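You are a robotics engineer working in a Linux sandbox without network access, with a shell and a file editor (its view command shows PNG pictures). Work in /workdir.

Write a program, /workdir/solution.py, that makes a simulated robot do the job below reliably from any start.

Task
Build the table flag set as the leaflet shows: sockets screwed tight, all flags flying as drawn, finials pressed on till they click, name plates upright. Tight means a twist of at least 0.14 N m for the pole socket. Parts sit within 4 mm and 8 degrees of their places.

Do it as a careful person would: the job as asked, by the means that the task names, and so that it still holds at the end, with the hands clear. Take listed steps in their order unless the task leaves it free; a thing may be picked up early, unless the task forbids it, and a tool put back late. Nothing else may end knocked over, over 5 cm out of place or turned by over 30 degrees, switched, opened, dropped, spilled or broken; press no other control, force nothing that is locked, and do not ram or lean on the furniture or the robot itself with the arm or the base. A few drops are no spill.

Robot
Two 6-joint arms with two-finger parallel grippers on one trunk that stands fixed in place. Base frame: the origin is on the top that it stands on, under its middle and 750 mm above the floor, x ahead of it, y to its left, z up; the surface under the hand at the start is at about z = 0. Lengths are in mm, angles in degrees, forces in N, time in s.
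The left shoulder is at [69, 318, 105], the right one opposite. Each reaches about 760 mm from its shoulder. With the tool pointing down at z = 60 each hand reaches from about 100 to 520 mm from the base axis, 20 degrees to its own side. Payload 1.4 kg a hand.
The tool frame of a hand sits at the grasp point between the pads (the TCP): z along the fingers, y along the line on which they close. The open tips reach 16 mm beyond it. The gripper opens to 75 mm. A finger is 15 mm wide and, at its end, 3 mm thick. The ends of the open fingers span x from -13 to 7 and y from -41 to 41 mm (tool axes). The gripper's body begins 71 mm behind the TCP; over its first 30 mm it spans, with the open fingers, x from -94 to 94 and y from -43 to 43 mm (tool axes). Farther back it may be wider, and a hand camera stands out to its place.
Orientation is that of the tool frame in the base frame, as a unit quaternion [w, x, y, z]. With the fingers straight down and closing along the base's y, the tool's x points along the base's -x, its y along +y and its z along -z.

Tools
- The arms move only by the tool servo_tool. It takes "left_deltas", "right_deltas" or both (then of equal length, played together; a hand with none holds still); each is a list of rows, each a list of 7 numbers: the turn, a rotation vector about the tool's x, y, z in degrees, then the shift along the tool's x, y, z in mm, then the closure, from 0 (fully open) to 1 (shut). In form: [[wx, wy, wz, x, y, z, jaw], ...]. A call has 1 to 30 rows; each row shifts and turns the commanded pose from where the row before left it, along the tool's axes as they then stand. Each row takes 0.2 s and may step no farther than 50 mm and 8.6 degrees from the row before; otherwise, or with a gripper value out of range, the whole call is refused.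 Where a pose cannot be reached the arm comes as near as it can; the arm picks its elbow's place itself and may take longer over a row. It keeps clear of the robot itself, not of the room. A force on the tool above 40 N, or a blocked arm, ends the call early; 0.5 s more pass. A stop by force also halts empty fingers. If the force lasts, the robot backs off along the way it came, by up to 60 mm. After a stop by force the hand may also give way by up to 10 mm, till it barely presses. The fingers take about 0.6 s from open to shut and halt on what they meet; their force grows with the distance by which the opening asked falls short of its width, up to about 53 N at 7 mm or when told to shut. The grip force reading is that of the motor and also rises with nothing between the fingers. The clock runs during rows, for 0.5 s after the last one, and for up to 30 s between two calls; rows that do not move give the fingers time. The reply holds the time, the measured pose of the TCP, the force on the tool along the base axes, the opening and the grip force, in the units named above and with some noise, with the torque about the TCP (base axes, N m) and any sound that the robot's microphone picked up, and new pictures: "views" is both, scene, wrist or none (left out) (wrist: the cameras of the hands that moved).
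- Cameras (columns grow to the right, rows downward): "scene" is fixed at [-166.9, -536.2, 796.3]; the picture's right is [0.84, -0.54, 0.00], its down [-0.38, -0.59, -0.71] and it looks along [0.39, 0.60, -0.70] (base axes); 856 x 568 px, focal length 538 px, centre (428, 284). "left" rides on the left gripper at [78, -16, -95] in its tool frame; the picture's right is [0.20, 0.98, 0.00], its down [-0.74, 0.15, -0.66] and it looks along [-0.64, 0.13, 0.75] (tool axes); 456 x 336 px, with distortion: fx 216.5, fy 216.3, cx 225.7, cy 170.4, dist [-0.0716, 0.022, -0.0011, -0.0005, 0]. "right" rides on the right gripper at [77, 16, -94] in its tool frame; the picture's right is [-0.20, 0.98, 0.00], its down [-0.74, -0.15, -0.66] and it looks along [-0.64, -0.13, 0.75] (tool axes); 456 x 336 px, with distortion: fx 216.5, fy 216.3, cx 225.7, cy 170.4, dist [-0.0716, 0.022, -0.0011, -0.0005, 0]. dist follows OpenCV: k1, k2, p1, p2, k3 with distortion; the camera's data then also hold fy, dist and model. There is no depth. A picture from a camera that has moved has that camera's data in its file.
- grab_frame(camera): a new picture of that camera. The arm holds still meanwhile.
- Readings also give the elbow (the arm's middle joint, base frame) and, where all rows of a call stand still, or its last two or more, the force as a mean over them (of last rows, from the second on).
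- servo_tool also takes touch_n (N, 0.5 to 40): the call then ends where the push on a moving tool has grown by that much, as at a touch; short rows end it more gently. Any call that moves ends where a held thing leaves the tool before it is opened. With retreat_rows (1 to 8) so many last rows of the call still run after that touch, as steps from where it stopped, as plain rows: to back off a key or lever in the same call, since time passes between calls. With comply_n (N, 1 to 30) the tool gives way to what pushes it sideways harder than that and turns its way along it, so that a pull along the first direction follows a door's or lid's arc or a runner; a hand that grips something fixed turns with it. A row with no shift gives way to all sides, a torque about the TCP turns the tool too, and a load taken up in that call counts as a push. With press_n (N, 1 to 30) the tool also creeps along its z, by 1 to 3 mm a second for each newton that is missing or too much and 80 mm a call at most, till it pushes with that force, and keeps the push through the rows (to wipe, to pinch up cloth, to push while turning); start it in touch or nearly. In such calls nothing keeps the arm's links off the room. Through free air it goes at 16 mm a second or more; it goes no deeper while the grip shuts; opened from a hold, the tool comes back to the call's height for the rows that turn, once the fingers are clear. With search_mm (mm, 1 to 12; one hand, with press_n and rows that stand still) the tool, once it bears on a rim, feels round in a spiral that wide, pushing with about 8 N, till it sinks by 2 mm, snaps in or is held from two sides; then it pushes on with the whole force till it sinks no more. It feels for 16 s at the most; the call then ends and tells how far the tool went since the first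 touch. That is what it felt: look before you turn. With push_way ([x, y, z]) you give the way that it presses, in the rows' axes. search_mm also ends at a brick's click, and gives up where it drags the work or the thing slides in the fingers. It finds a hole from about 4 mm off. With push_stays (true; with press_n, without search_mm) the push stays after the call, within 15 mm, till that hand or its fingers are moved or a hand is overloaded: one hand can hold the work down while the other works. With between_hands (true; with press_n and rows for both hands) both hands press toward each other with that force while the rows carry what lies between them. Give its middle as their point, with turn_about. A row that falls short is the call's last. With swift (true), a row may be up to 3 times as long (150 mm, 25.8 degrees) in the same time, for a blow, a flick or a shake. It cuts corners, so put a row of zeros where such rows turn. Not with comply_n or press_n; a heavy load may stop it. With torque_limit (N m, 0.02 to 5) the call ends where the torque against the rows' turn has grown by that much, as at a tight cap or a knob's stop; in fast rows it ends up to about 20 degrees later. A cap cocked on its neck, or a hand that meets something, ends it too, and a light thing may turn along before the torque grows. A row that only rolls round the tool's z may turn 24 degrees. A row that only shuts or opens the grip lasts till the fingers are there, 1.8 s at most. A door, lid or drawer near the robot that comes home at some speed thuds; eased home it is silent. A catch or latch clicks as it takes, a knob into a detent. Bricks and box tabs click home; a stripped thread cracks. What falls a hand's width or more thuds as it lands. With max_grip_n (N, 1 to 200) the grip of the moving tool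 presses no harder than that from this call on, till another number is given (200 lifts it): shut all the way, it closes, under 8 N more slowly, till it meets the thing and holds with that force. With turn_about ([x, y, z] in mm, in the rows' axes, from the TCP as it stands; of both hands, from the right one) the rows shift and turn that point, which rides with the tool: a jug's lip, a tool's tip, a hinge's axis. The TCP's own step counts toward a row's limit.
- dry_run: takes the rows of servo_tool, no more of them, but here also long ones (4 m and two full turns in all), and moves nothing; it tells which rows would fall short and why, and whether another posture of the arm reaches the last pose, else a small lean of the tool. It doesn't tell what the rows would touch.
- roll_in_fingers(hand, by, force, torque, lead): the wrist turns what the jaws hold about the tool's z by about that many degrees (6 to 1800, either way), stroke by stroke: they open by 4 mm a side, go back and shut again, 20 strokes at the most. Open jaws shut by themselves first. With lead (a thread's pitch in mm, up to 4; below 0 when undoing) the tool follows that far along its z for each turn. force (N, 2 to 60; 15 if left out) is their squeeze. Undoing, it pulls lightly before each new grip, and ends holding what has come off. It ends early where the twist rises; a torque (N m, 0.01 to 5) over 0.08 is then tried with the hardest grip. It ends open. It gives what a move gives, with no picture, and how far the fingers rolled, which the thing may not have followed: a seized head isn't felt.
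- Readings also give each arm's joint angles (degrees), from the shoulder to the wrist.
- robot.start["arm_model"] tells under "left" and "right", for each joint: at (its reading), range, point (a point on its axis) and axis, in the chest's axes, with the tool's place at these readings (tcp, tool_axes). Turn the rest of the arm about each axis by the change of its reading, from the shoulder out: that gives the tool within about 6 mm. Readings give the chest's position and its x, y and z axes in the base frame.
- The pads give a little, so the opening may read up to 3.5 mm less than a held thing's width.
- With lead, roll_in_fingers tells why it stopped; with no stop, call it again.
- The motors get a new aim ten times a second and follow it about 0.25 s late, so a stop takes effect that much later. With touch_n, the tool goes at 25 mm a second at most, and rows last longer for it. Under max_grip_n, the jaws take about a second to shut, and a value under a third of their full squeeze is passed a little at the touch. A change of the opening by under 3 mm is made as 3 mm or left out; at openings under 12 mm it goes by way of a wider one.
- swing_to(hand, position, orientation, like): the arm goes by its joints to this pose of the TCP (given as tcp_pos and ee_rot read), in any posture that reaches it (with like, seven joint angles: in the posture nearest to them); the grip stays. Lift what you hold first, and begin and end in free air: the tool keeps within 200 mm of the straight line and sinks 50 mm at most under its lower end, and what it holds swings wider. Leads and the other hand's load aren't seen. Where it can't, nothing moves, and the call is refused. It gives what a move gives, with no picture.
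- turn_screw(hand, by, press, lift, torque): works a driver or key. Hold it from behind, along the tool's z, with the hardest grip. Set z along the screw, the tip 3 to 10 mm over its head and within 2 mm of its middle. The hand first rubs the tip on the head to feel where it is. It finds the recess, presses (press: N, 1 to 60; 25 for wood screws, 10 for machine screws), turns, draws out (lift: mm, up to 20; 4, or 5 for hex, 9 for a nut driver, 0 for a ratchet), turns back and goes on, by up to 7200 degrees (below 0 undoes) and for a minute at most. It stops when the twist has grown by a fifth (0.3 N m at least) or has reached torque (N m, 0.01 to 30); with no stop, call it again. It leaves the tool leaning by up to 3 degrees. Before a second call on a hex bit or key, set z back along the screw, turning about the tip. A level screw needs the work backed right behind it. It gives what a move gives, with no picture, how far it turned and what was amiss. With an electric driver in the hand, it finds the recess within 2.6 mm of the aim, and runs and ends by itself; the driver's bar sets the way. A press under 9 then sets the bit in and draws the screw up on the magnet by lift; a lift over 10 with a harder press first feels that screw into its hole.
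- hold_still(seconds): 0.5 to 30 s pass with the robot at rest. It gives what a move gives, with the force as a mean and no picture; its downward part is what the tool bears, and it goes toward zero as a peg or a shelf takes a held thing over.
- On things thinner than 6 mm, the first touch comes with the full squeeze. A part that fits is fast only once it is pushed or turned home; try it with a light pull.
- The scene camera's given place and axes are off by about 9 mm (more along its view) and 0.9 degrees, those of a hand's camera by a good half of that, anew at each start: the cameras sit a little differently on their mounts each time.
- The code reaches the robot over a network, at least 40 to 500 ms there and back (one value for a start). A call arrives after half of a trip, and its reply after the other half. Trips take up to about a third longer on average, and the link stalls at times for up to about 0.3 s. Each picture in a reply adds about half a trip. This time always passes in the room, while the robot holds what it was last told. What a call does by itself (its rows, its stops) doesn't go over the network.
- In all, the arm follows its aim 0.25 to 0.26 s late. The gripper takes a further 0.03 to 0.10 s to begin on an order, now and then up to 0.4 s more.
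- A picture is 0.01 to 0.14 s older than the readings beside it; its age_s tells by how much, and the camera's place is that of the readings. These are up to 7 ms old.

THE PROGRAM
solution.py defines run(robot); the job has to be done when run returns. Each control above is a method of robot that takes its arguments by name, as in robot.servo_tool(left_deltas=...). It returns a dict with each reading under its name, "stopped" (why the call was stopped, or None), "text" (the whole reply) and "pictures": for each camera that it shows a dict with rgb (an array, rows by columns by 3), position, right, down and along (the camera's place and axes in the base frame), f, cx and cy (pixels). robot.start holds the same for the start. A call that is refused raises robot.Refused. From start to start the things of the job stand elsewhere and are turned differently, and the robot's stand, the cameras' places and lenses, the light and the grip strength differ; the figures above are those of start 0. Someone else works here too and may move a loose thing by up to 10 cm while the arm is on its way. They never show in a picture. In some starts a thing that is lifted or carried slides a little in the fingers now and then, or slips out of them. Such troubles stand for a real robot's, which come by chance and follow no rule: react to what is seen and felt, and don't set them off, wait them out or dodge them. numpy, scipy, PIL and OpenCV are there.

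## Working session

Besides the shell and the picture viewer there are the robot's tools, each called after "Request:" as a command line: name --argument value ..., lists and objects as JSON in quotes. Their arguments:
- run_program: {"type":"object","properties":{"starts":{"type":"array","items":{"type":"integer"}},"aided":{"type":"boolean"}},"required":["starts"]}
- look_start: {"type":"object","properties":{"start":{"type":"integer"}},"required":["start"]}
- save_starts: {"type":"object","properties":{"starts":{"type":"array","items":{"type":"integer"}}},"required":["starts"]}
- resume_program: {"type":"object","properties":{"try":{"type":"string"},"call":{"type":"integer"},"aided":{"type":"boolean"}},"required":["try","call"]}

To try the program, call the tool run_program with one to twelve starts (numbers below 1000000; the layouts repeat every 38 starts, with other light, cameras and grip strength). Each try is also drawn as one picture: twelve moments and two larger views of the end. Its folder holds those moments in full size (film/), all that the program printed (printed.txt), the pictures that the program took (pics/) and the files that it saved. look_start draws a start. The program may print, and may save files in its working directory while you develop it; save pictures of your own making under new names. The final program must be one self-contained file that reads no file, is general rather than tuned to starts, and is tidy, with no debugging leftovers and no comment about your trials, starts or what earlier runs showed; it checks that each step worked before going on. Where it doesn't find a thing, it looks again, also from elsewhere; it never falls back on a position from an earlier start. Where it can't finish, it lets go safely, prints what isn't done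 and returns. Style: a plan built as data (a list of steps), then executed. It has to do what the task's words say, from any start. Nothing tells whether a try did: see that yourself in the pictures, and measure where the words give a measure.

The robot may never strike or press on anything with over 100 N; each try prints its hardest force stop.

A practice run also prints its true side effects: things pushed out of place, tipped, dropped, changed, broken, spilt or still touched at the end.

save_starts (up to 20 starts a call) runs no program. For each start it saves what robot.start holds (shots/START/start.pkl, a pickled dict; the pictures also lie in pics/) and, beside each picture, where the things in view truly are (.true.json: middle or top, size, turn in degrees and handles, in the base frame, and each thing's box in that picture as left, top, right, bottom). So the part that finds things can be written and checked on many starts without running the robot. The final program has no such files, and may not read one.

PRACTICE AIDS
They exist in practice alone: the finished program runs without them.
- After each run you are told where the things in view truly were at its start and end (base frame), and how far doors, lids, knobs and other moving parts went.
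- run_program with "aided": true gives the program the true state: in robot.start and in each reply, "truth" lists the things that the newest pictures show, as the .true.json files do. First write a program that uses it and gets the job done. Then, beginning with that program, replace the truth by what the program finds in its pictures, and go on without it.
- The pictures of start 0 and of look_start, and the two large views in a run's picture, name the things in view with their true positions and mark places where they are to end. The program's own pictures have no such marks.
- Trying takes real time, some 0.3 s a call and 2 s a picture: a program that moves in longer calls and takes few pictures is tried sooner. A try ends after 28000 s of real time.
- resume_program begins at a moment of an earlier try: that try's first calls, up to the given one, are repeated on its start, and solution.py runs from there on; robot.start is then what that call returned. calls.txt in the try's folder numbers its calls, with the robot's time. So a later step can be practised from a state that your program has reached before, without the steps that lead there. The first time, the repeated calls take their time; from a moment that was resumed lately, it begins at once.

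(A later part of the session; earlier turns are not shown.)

```bash
cd /workdir; cat > fit.py <<'E'
from ba import *
def chain(h,q,base=None,dG=None):
    """vectorised fk: returns joint points, axes, tcp, R"""
    g=G if dG is None else G+dG
    n=len(q); E=lambda ax,a: Rot.from_rotvec(np.radians(a)[:,None]*np.eye(3)[ax]).as_matrix()
    R=E(2,q[:,0]); p0=np.tile([g[0],g[1]*SIDE[h],g[3]],(n,1)); pts=[p0]; ax=[R[:,:,2]]
    p=p0+R@[g[2],0,0]; pts.append(p); ax.append(R[:,:,1]); R=R@E(1,q[:,1]); p=p+R@[0,0,g[4]]
    pts.append(p); ax.append(R[:,:,1]); R=R@E(1,q[:,2]); p=p+R@[-g[6],0,g[5]]
    pts.append(p); ax.append(R[:,:,1]); R=R@E(1,q[:,3]); p=p+R@[0,0,g[7]]
    pts.append(p); ax.append(R[:,:,0]); R=R@E(0,q[:,4]); pts.append(p); ax.append(R[:,:,2]); R=R@E(2,q[:,5])
    return np.array(pts),np.array(ax),p+R@[g[9],g[10],g[8]],R
def torque(h,q):
    pts,ax,p,R=chain(h,q)
    ms=[(1,1.3,(pts[1]+pts[2])/2),(2,.95,(pts[2]+pts[3])/2),(3,.46,(pts[3]+pts[4])/2),(4,.35,pts[4]),(5,.75,pts[4]+R@[5,0,65])]
    t=np.zeros((len(q),6))
    for j in range(6):
        for k,m,c in ms:
            if k>=j: t[:,j]+=(np.cross((c-pts[j])/1e3,[0,0,-9.81*m])*ax[j]).sum(1)
    return t
GR={'off':[2]*6,'camp':[4]*3,'camr':[.5]*3,'flex':[.3,.3,.3,1,1,1],'lash':[.5]*6,'dir':[.3]*6,'geo':[0.001,0.001,1,.001,2,2,2,2,.001,.001,.001],'basep':[3]*3,'baser':[.5]*2,'gain':[.02]*6,'sin':[.5]*6,'cos':[.5]*6}
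def model(V,groups):
    idx={h:np.array([i for i,v in enumerate(V) if v['h']==h]) for h in SIDE}; D={}
    for h in SIDE:
        W=[V[i] for i in idx[h]]; p=np.array([v['p'] for v in W]); Rt=np.array([v['Rt'] for v in W]); Rc=np.array([v['R'] for v in W]); pc=np.array([v['pos'] for v in W])
        mR=Rot.from_matrix(Rt.transpose(0,2,1)@Rc).mean().as_matrix(); mp=np.einsum('nij,ni->nj',Rt,pc-p).mean(0)
        q=np.array([ik(h,c-R@mR.T@mp,Rot.from_matrix(R@mR.T).as_matrix()) for c,R in zip(pc,Rc)])
        D[h]=(q,torque(h,q),np.sign(q-np.array([v['qprev'] for v in W])),mp,mR)
    sig=np.concatenate([GR[g] for g in groups]*2).astype(float)
    def unpack(x):
        o={};k=0
        for h in SIDE:
            o[h]={g:np.zeros(len(GR[g])) for g in GR}
            for g in groups: o[h][g]=x[k:k+len(GR[g])]; k+=len(GR[g])
        return o
    def f(x):
        P=np.zeros((len(V),3)); R=np.zeros((len(V),3,3))
        for h,a in unpack(x).items():
            q,t,s,mp,mR=D[h]
            _,_,p,Rt=chain(h,q+a['off']+a['flex']*t+a['lash']*np.tanh(t/.05)+a['dir']*s+a['gain']*q+a['sin']*np.sin(np.radians(q))+a['cos']*np.cos(np.radians(q)),dG=a['geo'])
            B=rmat(np.r_[a['baser'],0]); o=np.array([60,300*SIDE[h],0]); p=(p-o)@B.T+o+a['basep']; Rt=B@Rt
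            P[idx[h]]=p+Rt@(mp+a['camp']); R[idx[h]]=Rt@rmat(a['camr'])@mR
        return P,R
    f.D=D; f.idx=idx
    return f,sig,unpack
def resid(f,x,free):
    P,R=f(x); Pf,Rf=free
    Q=Rot.from_matrix(R@Rf.transpose(0,2,1)).mean().as_matrix(); A=(Pf-Pf.mean(0))@Q.T; s=(A*(P-P.mean(0))).sum()/(A*A).sum()
    return A*s+P.mean(0)-P,rvec(Q@Rf@R.transpose(0,2,1))
if __name__=='__main__':
  for run in sys.argv[1:]:
    V,ci,pi,ob=pickle.load(open(f'v/tr_{run}.pkl','rb')); free,X0,e0,S=pickle.load(open(f'v/free_{run}.pkl','rb'))
    good=e0<1.2; cnt=np.bincount(pi[good],minlength=pi.max()+1); good&=cnt[pi]>=3; u,pi2=np.unique(pi[good],return_inverse=True); ci2=ci[good]; ob2=ob[good]
    b=['off','camp','camr']
    for groups in (b,b+['flex'],b+['flex','lash'],b+['flex','dir'],b+['flex','geo','basep','baser'],b+['flex','gain'],b+['flex','sin','cos'],list(GR)):
        f,sig,un=model(V,groups); x,X,e,H,S=ba(f,np.zeros(len(sig)),sig,ci2,pi2,ob2,X=X0[u].copy(),sched=(20,10,5,5,3,2,1,1,1,1))
        dp,dr=resid(f,x,free); print(run,groups[3:],'%.3f'%np.median(e),dp.std(0),dr.std(0))
        if groups in (b+['flex','lash'],list(GR)):
            for h,a in un(x).items(): print('   ',h,*[f'{g}={a[g]}' for g in groups])
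E
time python3 fit.py 004_start0 004_start16
```

```text
004_start0 [] 0.712 [1.29 1.45 1.18] [0.19 0.29 0.25]
004_start0 ['flex'] 0.641 [1.09 1.09 0.84] [0.2  0.21 0.2 ]
004_start0 ['flex', 'lash'] 0.623 [1.01 0.98 0.78] [0.16 0.19 0.18]
    left off=[-0.27 -0.16 -0.69 -2.4  -1.1  -0.6 ] camp=[-5.23  1.61  1.54] camr=[ 0.1   0.01 -0.07] flex=[0.   0.06 0.27 0.28 1.07 0.04] lash=[ 0.    0.08 -0.04  0.08  0.07 -0.01]
    right off=[ 0.24 -0.24  0.57 -1.98  0.98 -1.03] camp=[10.91  2.06 -8.73] camr=[ 0.09  0.02 -0.09] flex=[ 0.    0.05  0.04  0.41  0.6  -0.55] lash=[ 0.    0.21  0.04 -0.12  0.05  0.16]
004_start0 ['flex', 'dir'] 0.428 [0.88 0.88 0.76] [0.18 0.19 0.11]
004_start0 ['flex', 'geo', 'basep', 'baser'] 0.635 [1.16 1.14 0.88] [0.15 0.22 0.19]
004_start0 ['flex', 'gain'] 0.618 [0.9  1.06 0.82] [0.19 0.19 0.17]
004_start0 ['flex', 'sin', 'cos'] 0.584 [1.01 1.1  0.82] [0.19 0.2  0.21]
004_start0 ['flex', 'lash', 'dir', 'geo', 'basep', 'baser', 'gain', 'sin', 'cos'] 0.379 [0.84 0.73 0.56] [0.08 0.16 0.1 ]
    left off=[-0.46 -0.75 -0.87 -3.54 -1.22 -0.6 ] camp=[-5.69  1.44  1.86] camr=[ 0.16 -0.08 -0.06] flex=[0.   0.07 0.23 0.5  1.08 0.2 ] lash=[ 0.    0.15 -0.05  0.08  0.09  0.15] dir=[-0.14 -0.07 -0.02 -0.   -0.03 -0.02] geo=[-0.   -0.    0.1   0.   -0.66 -0.8  -0.82  0.54  0.   -0.    0.  ] basep=[-0.13 -0.87  1.09] baser=[-0.32 -0.  ] gain=[ 0.   -0.01  0.01  0.01  0.    0.01] sin=[-0.04  0.4  -0.63  0.01 -0.04 -0.43] cos=[0.12 0.61 0.45 0.57 0.05 0.06]
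    right off=[ 0.    0.7  -0.63 -0.97  1.23 -0.88] camp=[10.13  2.72 -8.84] camr=[ 0.09 -0.04 -0.1 ] flex=[ 0.   -0.04  0.15  0.28  0.57  0.09] lash=[ 0.    0.11 -0.04 -0.06  0.   -0.01] dir=[-0.16 -0.05 -0.02  0.   -0.06 -0.03] geo=[ 0.   -0.   -1.43 -0.    0.84  0.56  0.06  1.   -0.    0.    0.  ] basep=[ 0.06  0.85 -1.08] baser=[ 0.   -0.01] gain=[ 0.01  0.02 -0.   -0.01  0.01  0.  ] sin=[-0.19 -0.29  0.1   0.22 -0.73 -0.19] cos=[ 0.24  0.16  0.   -0.44 -0.15 -0.13]
004_start16 [] 0.769 [1.16 1.2  1.25] [0.21 0.2  0.19]
004_start16 ['flex'] 0.682 [1.06 0.91 0.98] [0.27 0.14 0.17]
004_start16 ['flex', 'lash'] 0.642 [0.97 0.92 1.03] [0.26 0.13 0.15]
    left off=[-0.53 -0.08 -0.73  3.41 -0.53  2.35] camp=[-1.02 -0.33  5.27] camr=[-0.12  0.03  0.16] flex=[0.   0.06 0.16 0.02 0.66 0.54] lash=[ 0.    0.13 -0.05  0.14  0.19 -0.18]
    right off=[-0.84  0.24 -0.99  4.86 -1.03 -1.28] camp=[-1.39 -2.33  6.  ] camr=[-0.46 -0.17 -0.01] flex=[0.   0.05 0.16 0.14 1.15 0.22] lash=[ 0.    0.01 -0.06  0.3   0.13 -0.11]
004_start16 ['flex', 'dir'] 0.474 [0.77 0.89 0.97] [0.28 0.12 0.09]
004_start16 ['flex', 'geo', 'basep', 'baser'] 0.645 [0.9  0.77 0.75] [0.12 0.13 0.17]
004_start16 ['flex', 'gain'] 0.665 [1.02 0.93 0.98] [0.28 0.13 0.15]
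004_start16 ['flex', 'sin', 'cos'] 0.627 [0.84 0.87 1.08] [0.27 0.12 0.15]
004_start16 ['flex', 'lash', 'dir', 'geo', 'basep', 'baser', 'gain', 'sin', 'cos'] 0.372 [0.66 0.56 0.56] [0.08 0.08 0.06]
    left off=[-0.55 -0.49  0.08  2.69 -0.53  2.4 ] camp=[-1.31 -0.31  6.48] camr=[-0.12 -0.08  0.17] flex=[ 0.    0.05  0.11 -0.08  0.55  0.19] lash=[0.   0.05 0.01 0.18 0.1  0.17] dir=[-0.14 -0.06 -0.02 -0.03 -0.02 -0.04] geo=[-0.   -0.   -0.17 -0.    0.48 -0.27  0.54 -0.52  0.   -0.   -0.  ] basep=[-0.33 -1.83 -0.6 ] baser=[-0.33  0.17] gain=[-0.    0.01 -0.    0.02  0.    0.  ] sin=[ 0.17 -1.02 -0.22 -1.37 -0.33 -0.05] cos=[-0.05  0.74  0.11  0.58 -0.08  0.07]
    right off=[-0.76  1.42 -2.12  4.14 -1.12 -1.29] camp=[-2.37 -1.86  6.01] camr=[-0.4  -0.14 -0.03] flex=[ 0.   -0.07  0.28  0.3   0.48  0.02] lash=[ 0.   -0.04 -0.13  0.26 -0.02  0.05] dir=[-0.15 -0.04 -0.03 -0.03 -0.02 -0.03] geo=[ 0.   -0.   -0.6   0.    0.05  0.29  1.53  0.33  0.   -0.   -0.  ] basep=[0.26 1.83 0.63] baser=[ 0.51 -0.18] gain=[ 0.    0.04  0.02 -0.01 -0.    0.  ] sin=[ 0.03 -1.33  0.04  0.51 -0.23 -0.02] cos=[ 0.04 -0.02  0.95 -0.27  0.5  -0.01]
real	0m12.860s
user	0m24.631s
sys	0m0.277s
```

```bash
cd /workdir
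cat > stiff.py <<'E'
from fit import *
for run in ('004_start0','004_start16'):
  log=pickle.load(open(f'runs/{run}/log.pkl','rb'))
  for h in SIDE:
    p,R=np.array(log[0][2][h+'_tcp_pos']),qmat(log[0][2][h+'_ee_rot']); E=[];T=[];S=[];Q=[]
    for name,k,r in log[1:]:
        if h+'_deltas' not in k: continue
        qs=[ik(h,p,R)]
        for row in k[h+'_deltas']: p=p+R@row[3:6]; R=R@rmat(row[:3]); qs.append(ik(h,p,R))
        if np.abs(k[h+'_deltas'][-1][:6]).max()>0: continue
        q=canon(h,r[h+'_joint angles']); pts,ax,tp,_=chain(h,q[None]); pts,ax=pts[:,0],ax[:,0]
        tau=np.cross(ax,(tp[0]-pts)/1e3)@r[h+'_wrist_force']+ax@r[h+'_wrist_torque']
        E.append(q-qs[-1]); T.append(tau); S.append(np.sign(qs[-1]-qs[0])); Q.append(q)
    E,T,S,Q=map(np.array,(E,T,S,Q)); g=torque(h,Q)
    print(run,h,len(E))
    for j in range(6):
        A=np.c_[np.radians(E[:,j]),np.ones(len(E)),g[:,j]]; c=np.linalg.lstsq(A,T[:,j],rcond=None)[0]
        B=np.c_[S[:,j],np.ones(len(E)),g[:,j]]; b=np.linalg.lstsq(B,E[:,j],rcond=None)[0]
        print('  ',j+1,'K,c,g',c,'res %.3f'%(A@c-T[:,j]).std(),'| err~dir,c,g',b,'res %.2f'%(B@b-E[:,j]).std(),'tau std %.2f'%T[:,j].std())
E
python3 stiff.py
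```

```text
004_start0 left 49
   1 K,c,g [49.66 -0.04  0.  ] res 0.571 | err~dir,c,g [-0.18  0.12  0.  ] res 0.18 tau std 0.61
   2 K,c,g [-3.52 -0.05  0.02] res 0.305 | err~dir,c,g [-0.39 -0.24  0.02] res 0.31 tau std 0.31
   3 K,c,g [64.76 -0.4   0.1 ] res 0.729 | err~dir,c,g [-0.41  0.39 -0.1 ] res 0.32 tau std 0.93
   4 K,c,g [-1.82 -0.03  0.07] res 0.602 | err~dir,c,g [-0.57 -0.13  0.42] res 0.37 tau std 0.60
   5 K,c,g [ 4.36  0.01 -0.08] res 0.139 | err~dir,c,g [-0.44  0.2  -0.19] res 0.29 tau std 0.15
   6 K,c,g [ 4.94 -0.06 -2.2 ] res 0.118 | err~dir,c,g [-0.34  0.11 -2.19] res 0.29 tau std 0.13
004_start0 right 49
   1 K,c,g [33.16 -0.19  0.  ] res 0.465 | err~dir,c,g [-0.22  0.21  0.  ] res 0.37 tau std 0.53
   2 K,c,g [-3.3   0.05  0.01] res 0.590 | err~dir,c,g [-0.4   0.18  0.  ] res 0.28 tau std 0.59
   3 K,c,g [66.33  1.85 -0.3 ] res 0.775 | err~dir,c,g [-0.47 -0.94  0.14] res 0.45 tau std 1.09
   4 K,c,g [-6.98 -0.16  0.23] res 0.768 | err~dir,c,g [-0.43  0.2  -0.11] res 0.39 tau std 0.77
   5 K,c,g [ 0.41  0.02 -0.41] res 0.205 | err~dir,c,g [-0.48  0.19  0.9 ] res 0.32 tau std 0.21
   6 K,c,g [ 3.09 -0.02  1.29] res 0.151 | err~dir,c,g [-0.42  0.28 -4.17] res 0.30 tau std 0.16
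004_start16 left 49
   1 K,c,g [14.33 -0.03  0.  ] res 0.404 | err~dir,c,g [-0.25 -0.01  0.  ] res 0.25 tau std 0.41
   2 K,c,g [ 5.71 -0.    0.01] res 0.423 | err~dir,c,g [-0.34  0.13 -0.03] res 0.27 tau std 0.42
   3 K,c,g [82.09 -1.39  0.22] res 0.484 | err~dir,c,g [-0.49  0.06  0.02] res 0.32 tau std 0.94
   4 K,c,g [-6.05  0.16 -0.25] res 0.513 | err~dir,c,g [-0.66  0.01  0.12] res 0.38 tau std 0.53
   5 K,c,g [1.9  0.02 0.12] res 0.196 | err~dir,c,g [-0.53 -0.04  0.65] res 0.28 tau std 0.20
   6 K,c,g [3.31 0.01 0.2 ] res 0.119 | err~dir,c,g [-0.4  -0.06  0.7 ] res 0.32 tau std 0.12
004_start16 right 49
   1 K,c,g [27.32  0.11  0.  ] res 0.379 | err~dir,c,g [-0.21 -0.06  0.  ] res 0.21 tau std 0.40
   2 K,c,g [21.55  0.2  -0.02] res 0.452 | err~dir,c,g [-0.45 -0.33  0.05] res 0.23 tau std 0.49
   3 K,c,g [83.57 -2.49  0.36] res 0.400 | err~dir,c,g [-0.47  1.26 -0.16] res 0.26 tau std 0.88
   4 K,c,g [-2.7  -0.62  0.65] res 0.470 | err~dir,c,g [-0.63 -0.4   0.29] res 0.30 tau std 0.49
   5 K,c,g [ 1.57 -0.04 -0.12] res 0.269 | err~dir,c,g [-0.48 -0.22  1.07] res 0.34 tau std 0.27
   6 K,c,g [5.13 0.04 1.03] res 0.094 | err~dir,c,g [-0.46 -0.12 -0.45] res 0.23 tau std 0.11
```

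```bash
cd /workdir; cat >> xlib.py <<'E'
def jpath(x,h,qs,jaw=None,**k):
    rows=[]; p0,R0=x.cmd[h]
    if jaw is not None: x.jaw[h]=jaw
    for q in qs:
        p,R=fk(h,q); rows.append([*map(float,rvec(R0.T@R)),*map(float,R0.T@(p-p0)),x.jaw[h]]); p0,R0=p,R
    while rows:
        r=x.call('servo_tool',**{h+'_deltas':rows[:30]},views='none',**k); rows=rows[30:]
        if r['stopped']: print('STOP',r['stopped'])
    x.cmd[h]=(p0,R0); return r
def jmove(x,h,q1,hold=0,**k):
    q0=ik(h,*x.cmd[h]); n=int(np.ceil(np.abs(q1-q0).max()/3.5))+1
    return jpath(x,h,[q0+(q1-q0)*(i+1)/n for i in range(n)]+[q1]*hold,**k)
def qread(x,h): return ik(h,*x.pose(h))
np.set_printoptions(precision=2,suppress=True,linewidth=170)
E
cat > e3.py <<'E'
def run(robot):
    x=X(robot); rng=np.random.default_rng(1); h='right'
    try:
        q0=ik(h,np.array([300,-40,110.]),tool(30,10)); jmove(x,h,q0,2)
        J=lambda: canon(h,x.last[h+'_joint angles'])
        for t in (0.5,.5,1,3): x.call('hold_still',seconds=t); print('hold',t,J()-q0,x.pose(h)[0]-x.cmd[h][0])
        print('staircase')
        for d in list(np.arange(0,2.01,.2))+list(np.arange(1.8,-2.01,-.2))+list(np.arange(-1.8,.01,.2)):
            r=jpath(x,h,[q0+d]); print('%.1f'%d,J()-q0,r[h+'_wrist_force'],r[h+'_wrist_torque'])
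        A=np.array([.4,.5,.6,.8,.6,.5])
        for name,seq in (('plain',[0,0]),('d1',[2,-1.6,1.3,-1,.7,-.4,0]),('d2',[3,-2.6,2.2,-1.8,1.5,-1.2,1,-.8,.6,-.4,0]),('d3',[2,2,-1.6,-1.6,1.3,1.3,-1,-1,.7,.7,-.4,-.4,0])):
            E=[]
            for i in range(8):
                q=q0+rng.normal(size=6)*2; jpath(x,h,[q]+[q+A*a for a in seq]); E.append(np.r_[J()-q,x.pose(h)[0]-x.cmd[h][0]])
            print(name,np.mean(E,0),np.std(E,0))
        x.jaw[h]=1.; x.move(h,[300,-40,25],tool(30,0))
        for z in (20,15,10,5,0,-5,-10,-15,-20,-25,-15,-5,5,15,25):
            r=jpath(x,h,[ik(h,np.array([300,-40,z]),tool(30,0))]*3); print(z,x.pose(h)[0],J()-ik(h,*x.cmd[h]),r[h+'_wrist_force'],r[h+'_wrist_torque'],r[h+'_gripper_width'])
        r=x.move(h,[300,-40,0],tool(30,0),step=3,touch_n=3); print(r['text'])
        for i in range(2): r=x.call('servo_tool',right_deltas=[[0,0,0,0,0,0,1]]); print(x.pose(h)[0],r[h+'_wrist_force'])
        r=x.call('servo_tool',right_deltas=[[0,0,0,0,0,-15,1]]*2); print(x.pose(h)[0],r[h+'_wrist_force'])
        r=x.call('servo_tool',right_deltas=[[0,0,0,0,0,12,1]]*2); print(x.pose(h)[0],r[h+'_wrist_force'])
        r=x.call('servo_tool',right_deltas=[[0,0,0,0,0,0,1]]*20,press_n=15); print(r['text'])
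        for i in range(2): r=x.call('servo_tool',right_deltas=[[0,0,0,0,0,0,1]]); print(x.pose(h)[0],r[h+'_wrist_force'])
        r=x.call('servo_tool',right_deltas=[[0,0,0,0,0,-20,1]]*3); print(x.pose(h)[0],r[h+'_wrist_force'])
        r=x.call('dry_run',right_deltas=[[0,0,0,0,0,-200,1]]); print(r)
    finally: x.save()
E
cat kin.py xlib.py e3.py > solution.py
```

```text
(no output)
```

Request:
run_program --starts '[0]'

```text
start 0: the program crashed; ended at 60 s after 52 calls; force stops 0; side effects: none; picture: runs/005_start0/film.png
truly, at the start (base frame, mm): flag set base middle [219.0, 100.0, 17.0], turned -174.0 degrees; flag pole middle [238.0, 465.0, 87.0], turned -90.0 degrees; chinese table flag middle [247.0, -346.0, 4.0], turned -171.0 degrees; flag pole middle [298.0, 465.0, 87.0], turned -90.0 degrees; office flag middle [239.0, -163.0, 12.0], turned -144.0 degrees; flag pole middle [358.0, 465.0, 87.0], turned -90.0 degrees; german table flag middle [376.0, -219.0, 12.0], turned 120.0 degrees; china name plate middle [298.0, -285.0, 25.0], turned 0.0 degrees; germany name plate middle [298.0, -250.0, 25.0], turned 0.0 degrees; pole socket middle [187.0, 399.0, 17.0], turned -153.0 degrees; finial middle [383.0, 323.0, 16.0], turned 55.0 degrees; pole socket middle [174.0, 508.0, 12.0], turned -162.0 degrees; finial middle [202.0, 450.0, 16.0], turned -22.0 degrees; pole socket middle [191.0, 294.0, 16.0], turned 174.0 degrees; finial middle [256.0, 432.0, 16.0], turned -6.0 degrees; yellow lead middle [453.0, -285.0, 7.0]
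truly, at the end (base frame, mm): flag set base middle [219.0, 100.0, 17.0], turned -174.0 degrees; flag pole middle [238.0, 465.0, 87.0], turned -90.0 degrees; chinese table flag middle [247.0, -346.0, 4.0], turned -171.0 degrees; flag pole middle [298.0, 465.0, 87.0], turned -90.0 degrees; office flag middle [239.0, -163.0, 12.0], turned -144.0 degrees; flag pole middle [358.0, 465.0, 87.0], turned -90.0 degrees; german table flag middle [376.0, -219.0, 12.0], turned 120.0 degrees; china name plate middle [298.0, -285.0, 25.0], turned 0.0 degrees; germany name plate middle [298.0, -250.0, 25.0], turned 0.0 degrees; pole socket middle [187.0, 399.0, 17.0], turned -153.0 degrees; finial middle [383.0, 323.0, 16.0], turned 55.0 degrees; pole socket middle [174.0, 508.0, 12.0], turned -162.0 degrees; finial middle [202.0, 450.0, 16.0], turned -22.0 degrees; pole socket middle [191.0, 294.0, 16.0], turned 174.0 degrees; finial middle [256.0, 432.0, 16.0], turned -6.0 degrees; yellow plug middle [453.0, -75.0, 12.0], turned 89.0 degrees
.9, -2.2] [-0.05, 0.01, -0.06]
-0.4 [-0.02  0.65  0.31  0.02  0.15 -0.08] [-1.4, 1.2, -1.3] [-0.04, -0.02, -0.06]
-0.6 [-0.12  0.55 -0.29 -0.08  0.15 -0.08] [-1.7, -0.1, -3.3] [-0.05, -0.06, -0.03]
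-0.8 [-0.62 -0.05 -0.39 -0.58 -0.45 -0.48] [4.0, 5.7, 2.0] [-0.16, 0.03, -0.14]
-1.0 [-0.72 -0.05 -0.69 -0.58 -0.35 -0.68] [-0.1, 1.3, -1.0] [-0.05, 0.0, -0.08]
-1.2 [-0.82 -0.15 -0.79 -0.58 -0.45 -0.68] [-1.1, 0.2, -2.4] [-0.04, -0.03, -0.07]
-1.4 [-1.12 -0.35 -0.99 -0.88 -0.55 -1.08] [0.6, 2.5, -1.3] [-0.11, 0.0, 0.0]
-1.6 [-1.42 -0.55 -1.19 -0.88 -1.15 -1.18] [-0.8, -1.1, -3.7] [-0.05, -0.04, -0.06]
-1.8 [-1.52 -0.75 -1.59 -1.18 -1.25 -1.48] [2.9, 4.1, 0.0] [-0.09, 0.02, 0.01]
-2.0 [-1.72 -1.15 -1.59 -1.68 -1.35 -1.48] [1.0, 2.2, -1.6] [-0.07, 0.0, -0.08]
-1.8 [-1.62 -1.15 -1.59 -1.68 -1.25 -1.58] [1.2, 2.9, 0.4] [-0.06, -0.01, -0.03]
-1.6 [-1.52 -1.15 -1.59 -1.68 -1.25 -1.48] [1.0, 1.6, 0.6] [0.02, -0.01, 0.04]
-1.4 [-1.42 -1.15 -1.59 -1.68 -1.25 -1.48] [4.1, 4.1, 2.3] [-0.01, -0.02, 0.03]
-1.2 [-1.32 -1.15 -1.39 -1.58 -1.15 -1.48] [2.0, 2.0, 0.4] [0.04, -0.01, 0.03]
-1.0 [-1.12 -1.15 -1.29 -1.48 -1.15 -1.48] [1.9, 0.1, 2.1] [0.01, 0.04, 0.06]
-0.8 [-1.02 -1.05 -1.09 -0.88 -1.05 -1.18] [0.8, -0.2, 1.0] [0.06, 0.01, 0.05]
-0.6 [-0.92 -1.05 -0.79 -0.78 -1.15 -0.88] [-2.3, -4.6, -2.8] [0.08, -0.1, 0.14]
-0.4 [-0.62 -1.05 -0.69 -0.58 -0.75 -0.88] [2.4, 1.3, 1.6] [0.02, 0.03, 0.09]
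-0.2 [-0.52 -0.95 -0.69 -0.58 -0.75 -0.58] [1.6, -0.3, 1.6] [0.02, 0.07, 0.08]
-0.0 [-0.42 -0.75 -0.39 -0.28 -0.75 -0.58] [4.1, 2.2, 3.7] [0.03, 0.08, 0.1]
Traceback (most recent call last):
  File "solution.py", line 102, in run
    q=q0+rng.normal(size=6)*2; jpath(x,h,[q]+[q+A*a for a in seq]); E.append(np.r_[J()-q,x.pose(h)[0]-x.cmd[h][0]])
                               ~~~~~^^^^^^^^^^^^^^^^^^^^^^^^^^^^^^
  File "solution.py", line 81, in jpath
    r=x.call('servo_tool',**{h+'_deltas':rows[:30]},views='none',**k); rows=rows[30:]
  File "solution.py", line 47, in call
    r=getattr(s.r,name)(**k); s.log.append((name,k,r))
Refused: row 1 steps farther than a row can; nothing moved
```

```bash
cd /workdir; head -c 7000 $(ls -d runs/* | tail -1)/printed.txt
```

```text
hold 0.5 [-0.22  1.35 -1.19  1.02 -0.65 -0.28] [ 0.6  0.7 -2.3]
hold 0.5 [-0.22  1.35 -1.19  1.02 -0.65 -0.28] [ 0.5  0.7 -2.3]
hold 1 [-0.22  1.35 -1.19  1.02 -0.65 -0.28] [ 0.5  0.7 -2.3]
hold 3 [-0.22  1.35 -1.19  1.02 -0.65 -0.28] [ 0.3  0.6 -2.3]
staircase
0.0 [-0.22  1.25 -1.19  1.02 -0.65 -0.28] [3.2, 2.4, 1.3] [0.01, 0.08, 0.03]
0.2 [-0.02  1.05 -0.59  0.72 -0.25 -0.28] [6.1, 4.5, 2.4] [0.08, 0.1, 0.08]
0.4 [-0.02  1.15 -0.49  0.72 -0.15  0.12] [3.3, 2.0, 1.7] [0.02, 0.07, 0.05]
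0.6 [ 0.18  1.15 -0.19  0.72 -0.05  0.12] [2.7, 1.1, 1.1] [0.06, 0.03, 0.07]
0.8 [0.48 1.15 0.11 0.92 0.15 0.52] [4.3, 1.7, 1.9] [0.04, 0.15, 0.09]
1.0 [0.68 1.15 0.41 0.92 0.25 0.52] [1.8, 0.8, 1.0] [0.07, 0.04, 0.07]
1.2 [0.88 1.15 0.71 1.02 0.55 0.82] [-2.3, -4.0, -0.8] [0.16, 0.03, 0.02]
1.4 [1.28 1.15 1.01 1.22 0.85 0.92] [-2.6, -2.6, -0.2] [0.1, 0.02, 0.07]
1.6 [1.28 1.15 1.11 1.32 1.05 1.32] [1.0, 0.1, 0.3] [0.05, 0.05, 0.06]
1.8 [1.68 1.25 1.51 1.62 1.45 1.52] [-0.5, -3.0, -0.5] [0.07, 0.01, 0.04]
2.0 [1.98 1.25 1.91 1.62 1.65 1.62] [0.1, -0.6, 1.0] [0.05, 0.03, 0.08]
1.8 [1.88 1.25 1.91 1.62 1.55 1.62] [0.2, 0.5, 1.0] [-0.04, 0.0, 0.02]
1.6 [1.88 1.35 1.81 1.62 1.55 1.62] [-4.5, -6.6, -2.4] [0.03, -0.03, 0.01]
1.4 [1.68 1.25 1.81 1.62 1.45 1.62] [-2.6, -1.8, -2.1] [-0.02, 0.0, -0.01]
1.2 [1.58 1.35 1.61 1.52 1.45 1.62] [-2.8, -2.4, -3.0] [-0.02, -0.01, 0.0]
1.0 [1.28 1.25 1.61 1.12 1.45 1.42] [-0.3, -0.4, -0.1] [-0.04, 0.02, -0.06]
0.8 [1.08 1.25 1.11 1.12 1.15 1.42] [-1.8, 0.4, -1.9] [-0.08, -0.02, -0.05]
0.6 [1.08 1.25 0.81 1.02 1.15 1.22] [-2.3, -1.9, -2.4] [0.0, -0.02, -0.04]
0.4 [0.68 1.25 0.71 0.72 0.75 0.92] [-2.8, -3.4, -2.7] [-0.01, -0.02, -0.09]
0.2 [0.58 1.25 0.51 0.72 0.75 0.82] [-1.7, 1.4, -1.9] [-0.03, -0.01, -0.03]
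0.0 [0.58 0.95 0.41 0.42 0.75 0.42] [0.0, 2.3, -0.9] [-0.09, -0.01, -0.05]
-0.2 [-0.02  0.85  0.31  0.22  0.15  0.22] [0.6, 0.9, -2.2] [-0.05, 0.01, -0.06]
-0.4 [-0.02  0.65  0.31  0.02  0.15 -0.08] [-1.4, 1.2, -1.3] [-0.04, -0.02, -0.06]
-0.6 [-0.12  0.55 -0.29 -0.08  0.15 -0.08] [-1.7, -0.1, -3.3] [-0.05, -0.06, -0.03]
-0.8 [-0.62 -0.05 -0.39 -0.58 -0.45 -0.48] [4.0, 5.7, 2.0] [-0.16, 0.03, -0.14]
-1.0 [-0.72 -0.05 -0.69 -0.58 -0.35 -0.68] [-0.1, 1.3, -1.0] [-0.05, 0.0, -0.08]
-1.2 [-0.82 -0.15 -0.79 -0.58 -0.45 -0.68] [-1.1, 0.2, -2.4] [-0.04, -0.03, -0.07]
-1.4 [-1.12 -0.35 -0.99 -0.88 -0.55 -1.08] [0.6, 2.5, -1.3] [-0.11, 0.0, 0.0]
-1.6 [-1.42 -0.55 -1.19 -0.88 -1.15 -1.18] [-0.8, -1.1, -3.7] [-0.05, -0.04, -0.06]
-1.8 [-1.52 -0.75 -1.59 -1.18 -1.25 -1.48] [2.9, 4.1, 0.0] [-0.09, 0.02, 0.01]
-2.0 [-1.72 -1.15 -1.59 -1.68 -1.35 -1.48] [1.0, 2.2, -1.6] [-0.07, 0.0, -0.08]
-1.8 [-1.62 -1.15 -1.59 -1.68 -1.25 -1.58] [1.2, 2.9, 0.4] [-0.06, -0.01, -0.03]
-1.6 [-1.52 -1.15 -1.59 -1.68 -1.25 -1.48] [1.0, 1.6, 0.6] [0.02, -0.01, 0.04]
-1.4 [-1.42 -1.15 -1.59 -1.68 -1.25 -1.48] [4.1, 4.1, 2.3] [-0.01, -0.02, 0.03]
-1.2 [-1.32 -1.15 -1.39 -1.58 -1.15 -1.48] [2.0, 2.0, 0.4] [0.04, -0.01, 0.03]
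-1.0 [-1.12 -1.15 -1.29 -1.48 -1.15 -1.48] [1.9, 0.1, 2.1] [0.01, 0.04, 0.06]
-0.8 [-1.02 -1.05 -1.09 -0.88 -1.05 -1.18] [0.8, -0.2, 1.0] [0.06, 0.01, 0.05]
-0.6 [-0.92 -1.05 -0.79 -0.78 -1.15 -0.88] [-2.3, -4.6, -2.8] [0.08, -0.1, 0.14]
-0.4 [-0.62 -1.05 -0.69 -0.58 -0.75 -0.88] [2.4, 1.3, 1.6] [0.02, 0.03, 0.09]
-0.2 [-0.52 -0.95 -0.69 -0.58 -0.75 -0.58] [1.6, -0.3, 1.6] [0.02, 0.07, 0.08]
-0.0 [-0.42 -0.75 -0.39 -0.28 -0.75 -0.58] [4.1, 2.2, 3.7] [0.03, 0.08, 0.1]
Traceback (most recent call last):
  File "solution.py", line 102, in run
    q=q0+rng.normal(size=6)*2; jpath(x,h,[q]+[q+A*a for a in seq]); E.append(np.r_[J()-q,x.pose(h)[0]-x.cmd[h][0]])
                               ~~~~~^^^^^^^^^^^^^^^^^^^^^^^^^^^^^^
  File "solution.py", line 81, in jpath
    r=x.call('servo_tool',**{h+'_deltas':rows[:30]},views='none',**k); rows=rows[30:]
  File "solution.py", line 47, in call
    r=getattr(s.r,name)(**k); s.log.append((name,k,r))
Refused: row 1 steps farther than a row can; nothing moved
```

```bash
cd /workdir; python3 - <<'E'
s=open('e3.py').read()
a=s.index("        for t in (0.5"); b=s.index("        A=np.array")
s=s[:a]+s[b:]
s=s.replace("rng.normal(size=6)*2;","rng.uniform(-1.5,1.5,size=6);").replace("A=np.array([.4,.5,.6,.8,.6,.5])","A=np.array([.4,.8,.5,.5,.6,.5])")
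s=s.replace("        x.jaw[h]=1.;","""        for g in (.6,1.):
          for i in range(5):
            q=q0+rng.uniform(-1.5,1.5,size=6); c=q.copy(); jpath(x,h,[c]); out=[]
            for k in range(6):
                e=q-qread(x,h); out.append(np.linalg.norm(x.pose(h)[0]-fk(h,q)[0])); c=c+g*e; jpath(x,h,[c])
            print('iter',g,np.array(out))
        x.jaw[h]=1.;""")
open('e3.py','w').write(s)
E
cat kin.py xlib.py e3.py > solution.py
```

```text
(no output)
```

Request:
run_program --starts '[0]'

```text
start 0: the program crashed; ended at 35 s after 18 calls; force stops 0; side effects: none; picture: runs/006_start0/film.png
truly, at the start (base frame, mm): flag set base middle [219.0, 100.0, 17.0], turned -174.0 degrees; flag pole middle [238.0, 465.0, 87.0], turned -90.0 degrees; chinese table flag middle [247.0, -346.0, 4.0], turned -171.0 degrees; flag pole middle [298.0, 465.0, 87.0], turned -90.0 degrees; office flag middle [239.0, -163.0, 12.0], turned -144.0 degrees; flag pole middle [358.0, 465.0, 87.0], turned -90.0 degrees; german table flag middle [376.0, -219.0, 12.0], turned 120.0 degrees; china name plate middle [298.0, -285.0, 25.0], turned 0.0 degrees; germany name plate middle [298.0, -250.0, 25.0], turned 0.0 degrees; pole socket middle [187.0, 399.0, 17.0], turned -153.0 degrees; finial middle [383.0, 323.0, 16.0], turned 55.0 degrees; pole socket middle [174.0, 508.0, 12.0], turned -162.0 degrees; finial middle [202.0, 450.0, 16.0], turned -22.0 degrees; pole socket middle [191.0, 294.0, 16.0], turned 174.0 degrees; finial middle [256.0, 432.0, 16.0], turned -6.0 degrees; yellow lead middle [453.0, -285.0, 7.0]
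truly, at the end (base frame, mm): flag set base middle [219.0, 100.0, 17.0], turned -174.0 degrees; flag pole middle [238.0, 465.0, 87.0], turned -90.0 degrees; chinese table flag middle [247.0, -346.0, 4.0], turned -171.0 degrees; flag pole middle [298.0, 465.0, 87.0], turned -90.0 degrees; office flag middle [239.0, -163.0, 12.0], turned -144.0 degrees; flag pole middle [358.0, 465.0, 87.0], turned -90.0 degrees; german table flag middle [376.0, -219.0, 12.0], turned 120.0 degrees; china name plate middle [298.0, -285.0, 25.0], turned 0.0 degrees; germany name plate middle [298.0, -250.0, 25.0], turned 0.0 degrees; pole socket middle [187.0, 399.0, 17.0], turned -153.0 degrees; finial middle [383.0, 323.0, 16.0], turned 55.0 degrees; pole socket middle [174.0, 508.0, 12.0], turned -162.0 degrees; finial middle [202.0, 450.0, 16.0], turned -22.0 degrees; pole socket middle [191.0, 294.0, 16.0], turned 174.0 degrees; finial middle [256.0, 432.0, 16.0], turned -6.0 degrees; yellow plug middle [453.0, -75.0, 12.0], turned 89.0 degrees
plain [ 0.1   0.5  -0.28  0.09 -0.08 -0.11  0.05  1.05 -1.72] [0.31 0.58 0.37 0.39 0.27 0.29 2.06 2.24 2.39]
d1 [ 0.19  0.22  0.15 -0.04  0.1   0.17 -1.04  0.3  -1.87] [0.11 0.1  0.12 0.18 0.11 0.1  0.76 0.55 0.43]
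Traceback (most recent call last):
  File "solution.py", line 98, in run
    q=q0+rng.uniform(-1.5,1.5,size=6); jpath(x,h,[q]+[q+A*a for a in seq]); E.append(np.r_[J()-q,x.pose(h)[0]-x.cmd[h][0]])
                                       ~~~~~^^^^^^^^^^^^^^^^^^^^^^^^^^^^^^
  File "solution.py", line 81, in jpath
    r=x.call('servo_tool',**{h+'_deltas':rows[:30]},views='none',**k); rows=rows[30:]
  File "solution.py", line 47, in call
    r=getattr(s.r,name)(**k); s.log.append((name,k,r))
Refused: row 3 steps farther than a row can; nothing moved
```

```bash
cd /workdir; grep -v "^left\|^chest\|elbow" $(ls -d runs/* | tail -1)/printed.txt | head -38
```

```text
plain [ 0.1   0.5  -0.28  0.09 -0.08 -0.11  0.05  1.05 -1.72] [0.31 0.58 0.37 0.39 0.27 0.29 2.06 2.24 2.39]
d1 [ 0.19  0.22  0.15 -0.04  0.1   0.17 -1.04  0.3  -1.87] [0.11 0.1  0.12 0.18 0.11 0.1  0.76 0.55 0.43]
Traceback (most recent call last):
  File "solution.py", line 98, in run
    q=q0+rng.uniform(-1.5,1.5,size=6); jpath(x,h,[q]+[q+A*a for a in seq]); E.append(np.r_[J()-q,x.pose(h)[0]-x.cmd[h][0]])
                                       ~~~~~^^^^^^^^^^^^^^^^^^^^^^^^^^^^^^
  File "solution.py", line 81, in jpath
    r=x.call('servo_tool',**{h+'_deltas':rows[:30]},views='none',**k); rows=rows[30:]
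  File "solution.py", line 47, in call
    r=getattr(s.r,name)(**k); s.log.append((name,k,r))
Refused: row 3 steps farther than a row can; nothing moved
```

```bash
cd /workdir; python3 - <<'E'
s=open('xlib.py').read()
s=s.replace("""        p,R=fk(h,q); rows.append([*map(float,rvec(R0.T@R)),*map(float,R0.T@(p-p0)),x.jaw[h]]); p0,R0=p,R
    while rows:
        r=x.call('servo_tool',**{h+'_deltas':rows[:30]},views='none',**k)""","""        p,R=fk(h,q); x.cmd[h]=(p0,R0); rows+=x.rows(h,p,R,45,8.3); p0,R0=p,R
    while rows:
        r=x.call('servo_tool',**{h+'_deltas':rows[:30]},views='none',**k)""")
open('xlib.py','w').write(s)
s=open('e3.py').read()
s=s.replace("A=np.array([.4,.8,.5,.5,.6,.5])","A=np.array([.4,.8,-.5,-.5,-.6,.5])").replace("('plain',[0,0]),","('d0',[1.5,-1,.5,0]),")
s=s.replace("print(r['text'])","print(r['stopped'],x.pose(h)[0],r[h+'_wrist_force'],r['clock'],[k for k in r if not k.startswith(('left','right','chest'))])")
open('e3.py','w').write(s)
E
cat kin.py xlib.py e3.py > solution.py
```

```text
(no output)
```

Request:
run_program --starts '[0]'

```text
start 0: the program ran to its end; ended at 200 s after 129 calls; force stops 0; side effects: none; picture: runs/007_start0/film.png
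truly, at the start (base frame, mm): flag set base middle [219.0, 100.0, 17.0], turned -174.0 degrees; flag pole middle [238.0, 465.0, 87.0], turned -90.0 degrees; chinese table flag middle [247.0, -346.0, 4.0], turned -171.0 degrees; flag pole middle [298.0, 465.0, 87.0], turned -90.0 degrees; office flag middle [239.0, -163.0, 12.0], turned -144.0 degrees; flag pole middle [358.0, 465.0, 87.0], turned -90.0 degrees; german table flag middle [376.0, -219.0, 12.0], turned 120.0 degrees; china name plate middle [298.0, -285.0, 25.0], turned 0.0 degrees; germany name plate middle [298.0, -250.0, 25.0], turned 0.0 degrees; pole socket middle [187.0, 399.0, 17.0], turned -153.0 degrees; finial middle [383.0, 323.0, 16.0], turned 55.0 degrees; pole socket middle [174.0, 508.0, 12.0], turned -162.0 degrees; finial middle [202.0, 450.0, 16.0], turned -22.0 degrees; pole socket middle [191.0, 294.0, 16.0], turned 174.0 degrees; finial middle [256.0, 432.0, 16.0], turned -6.0 degrees; yellow lead middle [453.0, -285.0, 7.0]
truly, at the end (base frame, mm): flag set base middle [219.0, 100.0, 17.0], turned -174.0 degrees; flag pole middle [238.0, 465.0, 87.0], turned -90.0 degrees; chinese table flag middle [247.0, -346.0, 4.0], turned -171.0 degrees; flag pole middle [298.0, 465.0, 87.0], turned -90.0 degrees; office flag middle [239.0, -163.0, 12.0], turned -144.0 degrees; flag pole middle [358.0, 465.0, 87.0], turned -90.0 degrees; german table flag middle [376.0, -219.0, 12.0], turned 120.0 degrees; china name plate middle [298.0, -285.0, 25.0], turned 0.0 degrees; germany name plate middle [298.0, -250.0, 25.0], turned 0.0 degrees; pole socket middle [187.0, 399.0, 17.0], turned -153.0 degrees; finial middle [383.0, 323.0, 16.0], turned 55.0 degrees; pole socket middle [174.0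, 508.0, 12.0], turned -162.0 degrees; finial middle [202.0, 450.0, 16.0], turned -22.0 degrees; pole socket middle [191.0, 294.0, 16.0], turned 174.0 degrees; finial middle [256.0, 432.0, 16.0], turned -6.0 degrees; flag board middle [298.0, -195.0, 21.0], turned -90.0 degrees
0.16, 0.02, 0.01] 0.0
-5 [300.8 -39.6  16.9] [ 0.   -2.1  -2.01  3.4   0.2  -0.1 ] [2.6, 2.5, 11.8] [-0.22, 0.02, 0.02] 0.0
-10 [300.7 -39.5  16.8] [ 0.   -2.51 -2.57  4.37  0.2  -0.1 ] [4.6, 4.0, 14.2] [-0.22, 0.04, -0.01] 0.0
-15 [300.6 -39.6  16.6] [ 0.1  -3.34 -2.5   4.74  0.2  -0.1 ] [3.1, 2.3, 17.0] [-0.18, 0.03, -0.03] 0.0
-20 [300.7 -39.5  16.2] [ 0.   -3.79 -3.02  5.6   0.2  -0.1 ] [2.7, 2.4, 19.6] [-0.18, 0.0, -0.01] 0.0
-25 [300.7 -39.5  16. ] [ 0.   -4.25 -3.41  6.46  0.1  -0.1 ] [2.2, 3.5, 21.4] [-0.23, -0.01, -0.01] 0.0
-15 [300.7 -39.6  16.4] [ 0.   -3.44 -2.4   4.64  0.1  -0.1 ] [1.0, 2.4, 16.3] [-0.19, 0.01, -0.01] 0.0
-5 [300.6 -40.   17. ] [ 0.   -2.6  -1.41  2.7   0.1  -0.1 ] [-0.4, -0.6, 11.5] [-0.11, -0.06, 0.02] 0.0
5 [300.7 -40.1  17.4] [ 0.   -1.82 -0.22  0.84  0.1  -0.2 ] [-2.9, -2.5, 5.3] [0.04, -0.12, 0.02] 0.0
15 [300.1 -41.2  19.1] [-0.1  -1.21  0.66 -0.25  0.1  -0.2 ] [-5.4, -4.8, -0.8] [0.03, -0.07, -0.03] 0.0
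25 [300.2 -40.9  25.4] [ 0.   -0.57  0.64 -0.57  0.1  -0.2 ] [-2.6, -3.4, -0.7] [0.0, -0.06, -0.01] 0.0
STOP stopped in row 4 (right hand): the force on the tool changed by as much as was asked; the commanded pose now lies on the row's line, as far along as the tool got
right to [300. -40.   0.] err [-0.8  0.1 24.7] [ 0.2 -0.3  0.3] F [1.1, 0.0, 0.8] w 0.0 t 187.0
stopped in row 4 (right hand): the force on the tool changed by as much as was asked; the commanded pose now lies on the row's line, as far along as the tool got [299.2 -39.9  24.7] [1.1, 0.0, 0.8] 187.0 ['stopped', 'text', 'clock', 'stopped in row 4 (right hand)', 'pictures']
[299.6 -40.4  24.7] [-1.2, -1.4, 1.4]
[299.7 -40.3  24.8] [-1.4, -0.8, -0.3]
[299.8 -42.1  47.4] [3.6, 4.4, -1.1]
[299.9 -40.2  32.2] [-0.5, 1.0, 1.3]
None [300.9 -39.9  16.7] [4.2, 4.0, 15.4] 196.2 ['stopped', 'text', 'clock', 'pictures']
[300.9 -39.9  16.7] [2.6, 4.0, 16.7]
[300.9 -39.9  16.7] [4.6, 4.3, 15.7]
[298.1 -44.2  36.7] [1.2, 2.5, -1.5]
{'stopped': None, 'text': 'right hand would fall short: row 1 (row 1: joint 4 at its end (1 is at the shoulder); short by 99.0 mm and 0.0 degrees; no clear posture reaches the last pose from here; it does with the tool turned by [29.0, -8.0, 0.0] degrees about the base axes)', 'right hand would fall short': 'row 1 (row 1: joint 4 at its end (1 is at the shoulder); short by 99.0 mm and 0.0 degrees; no clear posture reaches the last pose from here; it does with the tool turned by [29.0, -8.0, 0.0] degrees about the base axes)', 'pictures': {}}
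```

```bash
cd /workdir; cat $(ls -d runs/* | tail -1)/printed.txt | head -24
```

```text
d0 [ 0.12  0.28 -0.1   0.06 -0.06  0.09 -0.41  0.9  -1.07] [0.1  0.27 0.23 0.22 0.1  0.13 0.41 1.08 1.2 ]
d1 [ 0.13  0.32 -0.02  0.05  0.05  0.14 -0.51  0.54 -1.57] [0.06 0.15 0.12 0.11 0.1  0.14 0.3  0.58 0.73]
d2 [ 0.02  0.22  0.01  0.07 -0.01  0.04 -0.27 -0.11 -1.38] [0.05 0.14 0.23 0.13 0.08 0.08 0.49 0.43 0.49]
d3 [-0.    0.07  0.07  0.1   0.04  0.04 -0.33 -0.57 -0.59] [0.13 0.17 0.29 0.13 0.1  0.09 0.88 0.81 0.78]
iter 0.6 [5.01 2.64 1.33 0.55 1.49 1.34]
iter 0.6 [4.54 2.56 0.55 0.58 0.58 0.62]
iter 0.6 [4.85 2.29 1.15 1.24 1.05 1.09]
iter 0.6 [2.52 1.45 1.5  0.83 0.83 0.9 ]
iter 0.6 [5.79 2.52 1.14 1.09 2.   1.92]
iter 1.0 [1.56 0.51 0.57 0.42 0.51 1.58]
iter 1.0 [6.25 0.91 0.99 0.84 0.86 0.84]
iter 1.0 [7.45 1.06 1.28 1.39 2.28 1.97]
iter 1.0 [10.04  0.32  0.52  3.99  4.07  3.62]
iter 1.0 [2.83 4.25 2.13 2.2  2.17 2.05]
right to [300. -40.  25.] err [ 0.1 -0.8  5.1] [ 0.1 -0.6  0.3] F [-4.8, -4.1, 0.4] w 0.0 t 164.4
20 [300.9 -40.1  25.5] [ 0.1  -0.88  0.04  0.14  0.3  -0.1 ] [0.3, 0.8, 3.0] [-0.12, 0.01, -0.02] 0.0
15 [300.3 -40.5  20.6] [ 0.1  -1.01  0.06  0.25  0.3  -0.1 ] [-0.4, 0.6, 2.0] [-0.1, -0.01, 0.0] 0.0
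10 [301.  -39.7  17.5] [ 0.1  -1.05 -0.29  0.54  0.3  -0.1 ] [2.5, 2.9, 4.3] [-0.09, -0.05, 0.01] 0.0
5 [301.1 -39.8  17.3] [ 0.   -1.42 -0.92  1.54  0.3  -0.1 ] [2.7, 2.5, 6.5] [-0.15, 0.02, -0.03] 0.0
0 [301.  -39.8  17.1] [ 0.   -1.8  -1.52  2.52  0.3  -0.1 ] [3.6, 3.5, 9.2] [-0.16, 0.02, 0.01] 0.0
-5 [300.8 -39.6  16.9] [ 0.   -2.1  -2.01  3.4   0.2  -0.1 ] [2.6, 2.5, 11.8] [-0.22, 0.02, 0.02] 0.0
-10 [300.7 -39.5  16.8] [ 0.   -2.51 -2.57  4.37  0.2  -0.1 ] [4.6, 4.0, 14.2] [-0.22, 0.04, -0.01] 0.0
-15 [300.6 -39.6  16.6] [ 0.1  -3.34 -2.5   4.74  0.2  -0.1 ] [3.1, 2.3, 17.0] [-0.18, 0.03, -0.03] 0.0
-20 [300.7 -39.5  16.2] [ 0.   -3.79 -3.02  5.6   0.2  -0.1 ] [2.7, 2.4, 19.6] [-0.18, 0.0, -0.01] 0.0
```

```bash
cd /workdir; for r in runs/*; do echo $r $(stat -c '%w' $r | cut -c12-19) $(stat -c '%y' $r/solution.py | cut -c12-19) $(stat -c '%y' $r/log.pkl| cut -c12-19) $(stat -c '%y' $r/film.png| cut -c12-19); done; df -h /workdir | tail -1; du -sh runs/004_start0
cat > e4.py <<'E'
def run(robot):
    x=X(robot)
    try:
        x.move('left',[188,630,150],x.cmd['left'][1])
        q=ik('left',*x.cmd['left']); q[1:4]=[0,85,60]; jmove(x,'left',q); q[0]=0; jmove(x,'left',q)
        q=ik('right',*x.cmd['right']); q[1:4]=[0,85,60]; jmove(x,'right',q)
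        jmove(x,'left',ik('left',np.array([290,205,150.]),tool(-90,5)),1); x.grab('left')
        for jaw in (0,1,.75):
            x.jaw['right']=jaw
            for yaw,tilt in ((-60,0),(-30,0),(0,0),(20,0),(45,0),(70,0),(90,0),(110,0),(135,0),(90,30),(90,60),(45,45)) if jaw!=.75 else ((0,0),(90,0)):
                R=tool(yaw,tilt); p=np.array([290,-20,95.])+R@[40,0,60]-[0,0,-20 if tilt else 0]
                q=ik('right',p,R); print(q,margin(q))
                if margin(q)<3: continue
                jmove(x,'right',q,1); x.grab('left')
            x.grab('right')
        for jaw in (1,.9,.8,.6,.4,.2,0):
            x.jaw['right']=x.jaw['left']=jaw
            x.call('servo_tool',left_deltas=[[0,0,0,0,0,0,jaw]]*2,right_deltas=[[0,0,0,0,0,0,jaw]]*2,views='none'); x.grab('left'); x.grab('right')
            print(jaw,x.last['left_gripper_width'],x.last['right_gripper_width'])
    finally: x.save()
E
cat kin.py xlib.py e4.py > solution.py
```

```text
runs/003_start0 17:53:11 17:53:11 17:54:18 00:00:00
runs/004_start0 17:55:49 17:55:49 18:04:34 00:00:00
runs/004_start16 17:55:49 17:55:49 18:04:50 00:00:00
runs/005_start0 18:12:47 18:12:47 18:13:56 00:00:00
runs/006_start0 18:14:47 18:14:47 18:15:27 00:00:00
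runs/007_start0 18:16:16 18:16:16 18:19:42 00:00:00
/dev/vda        252G  1.8G   80G   3% /
72M	runs/004_start0
```

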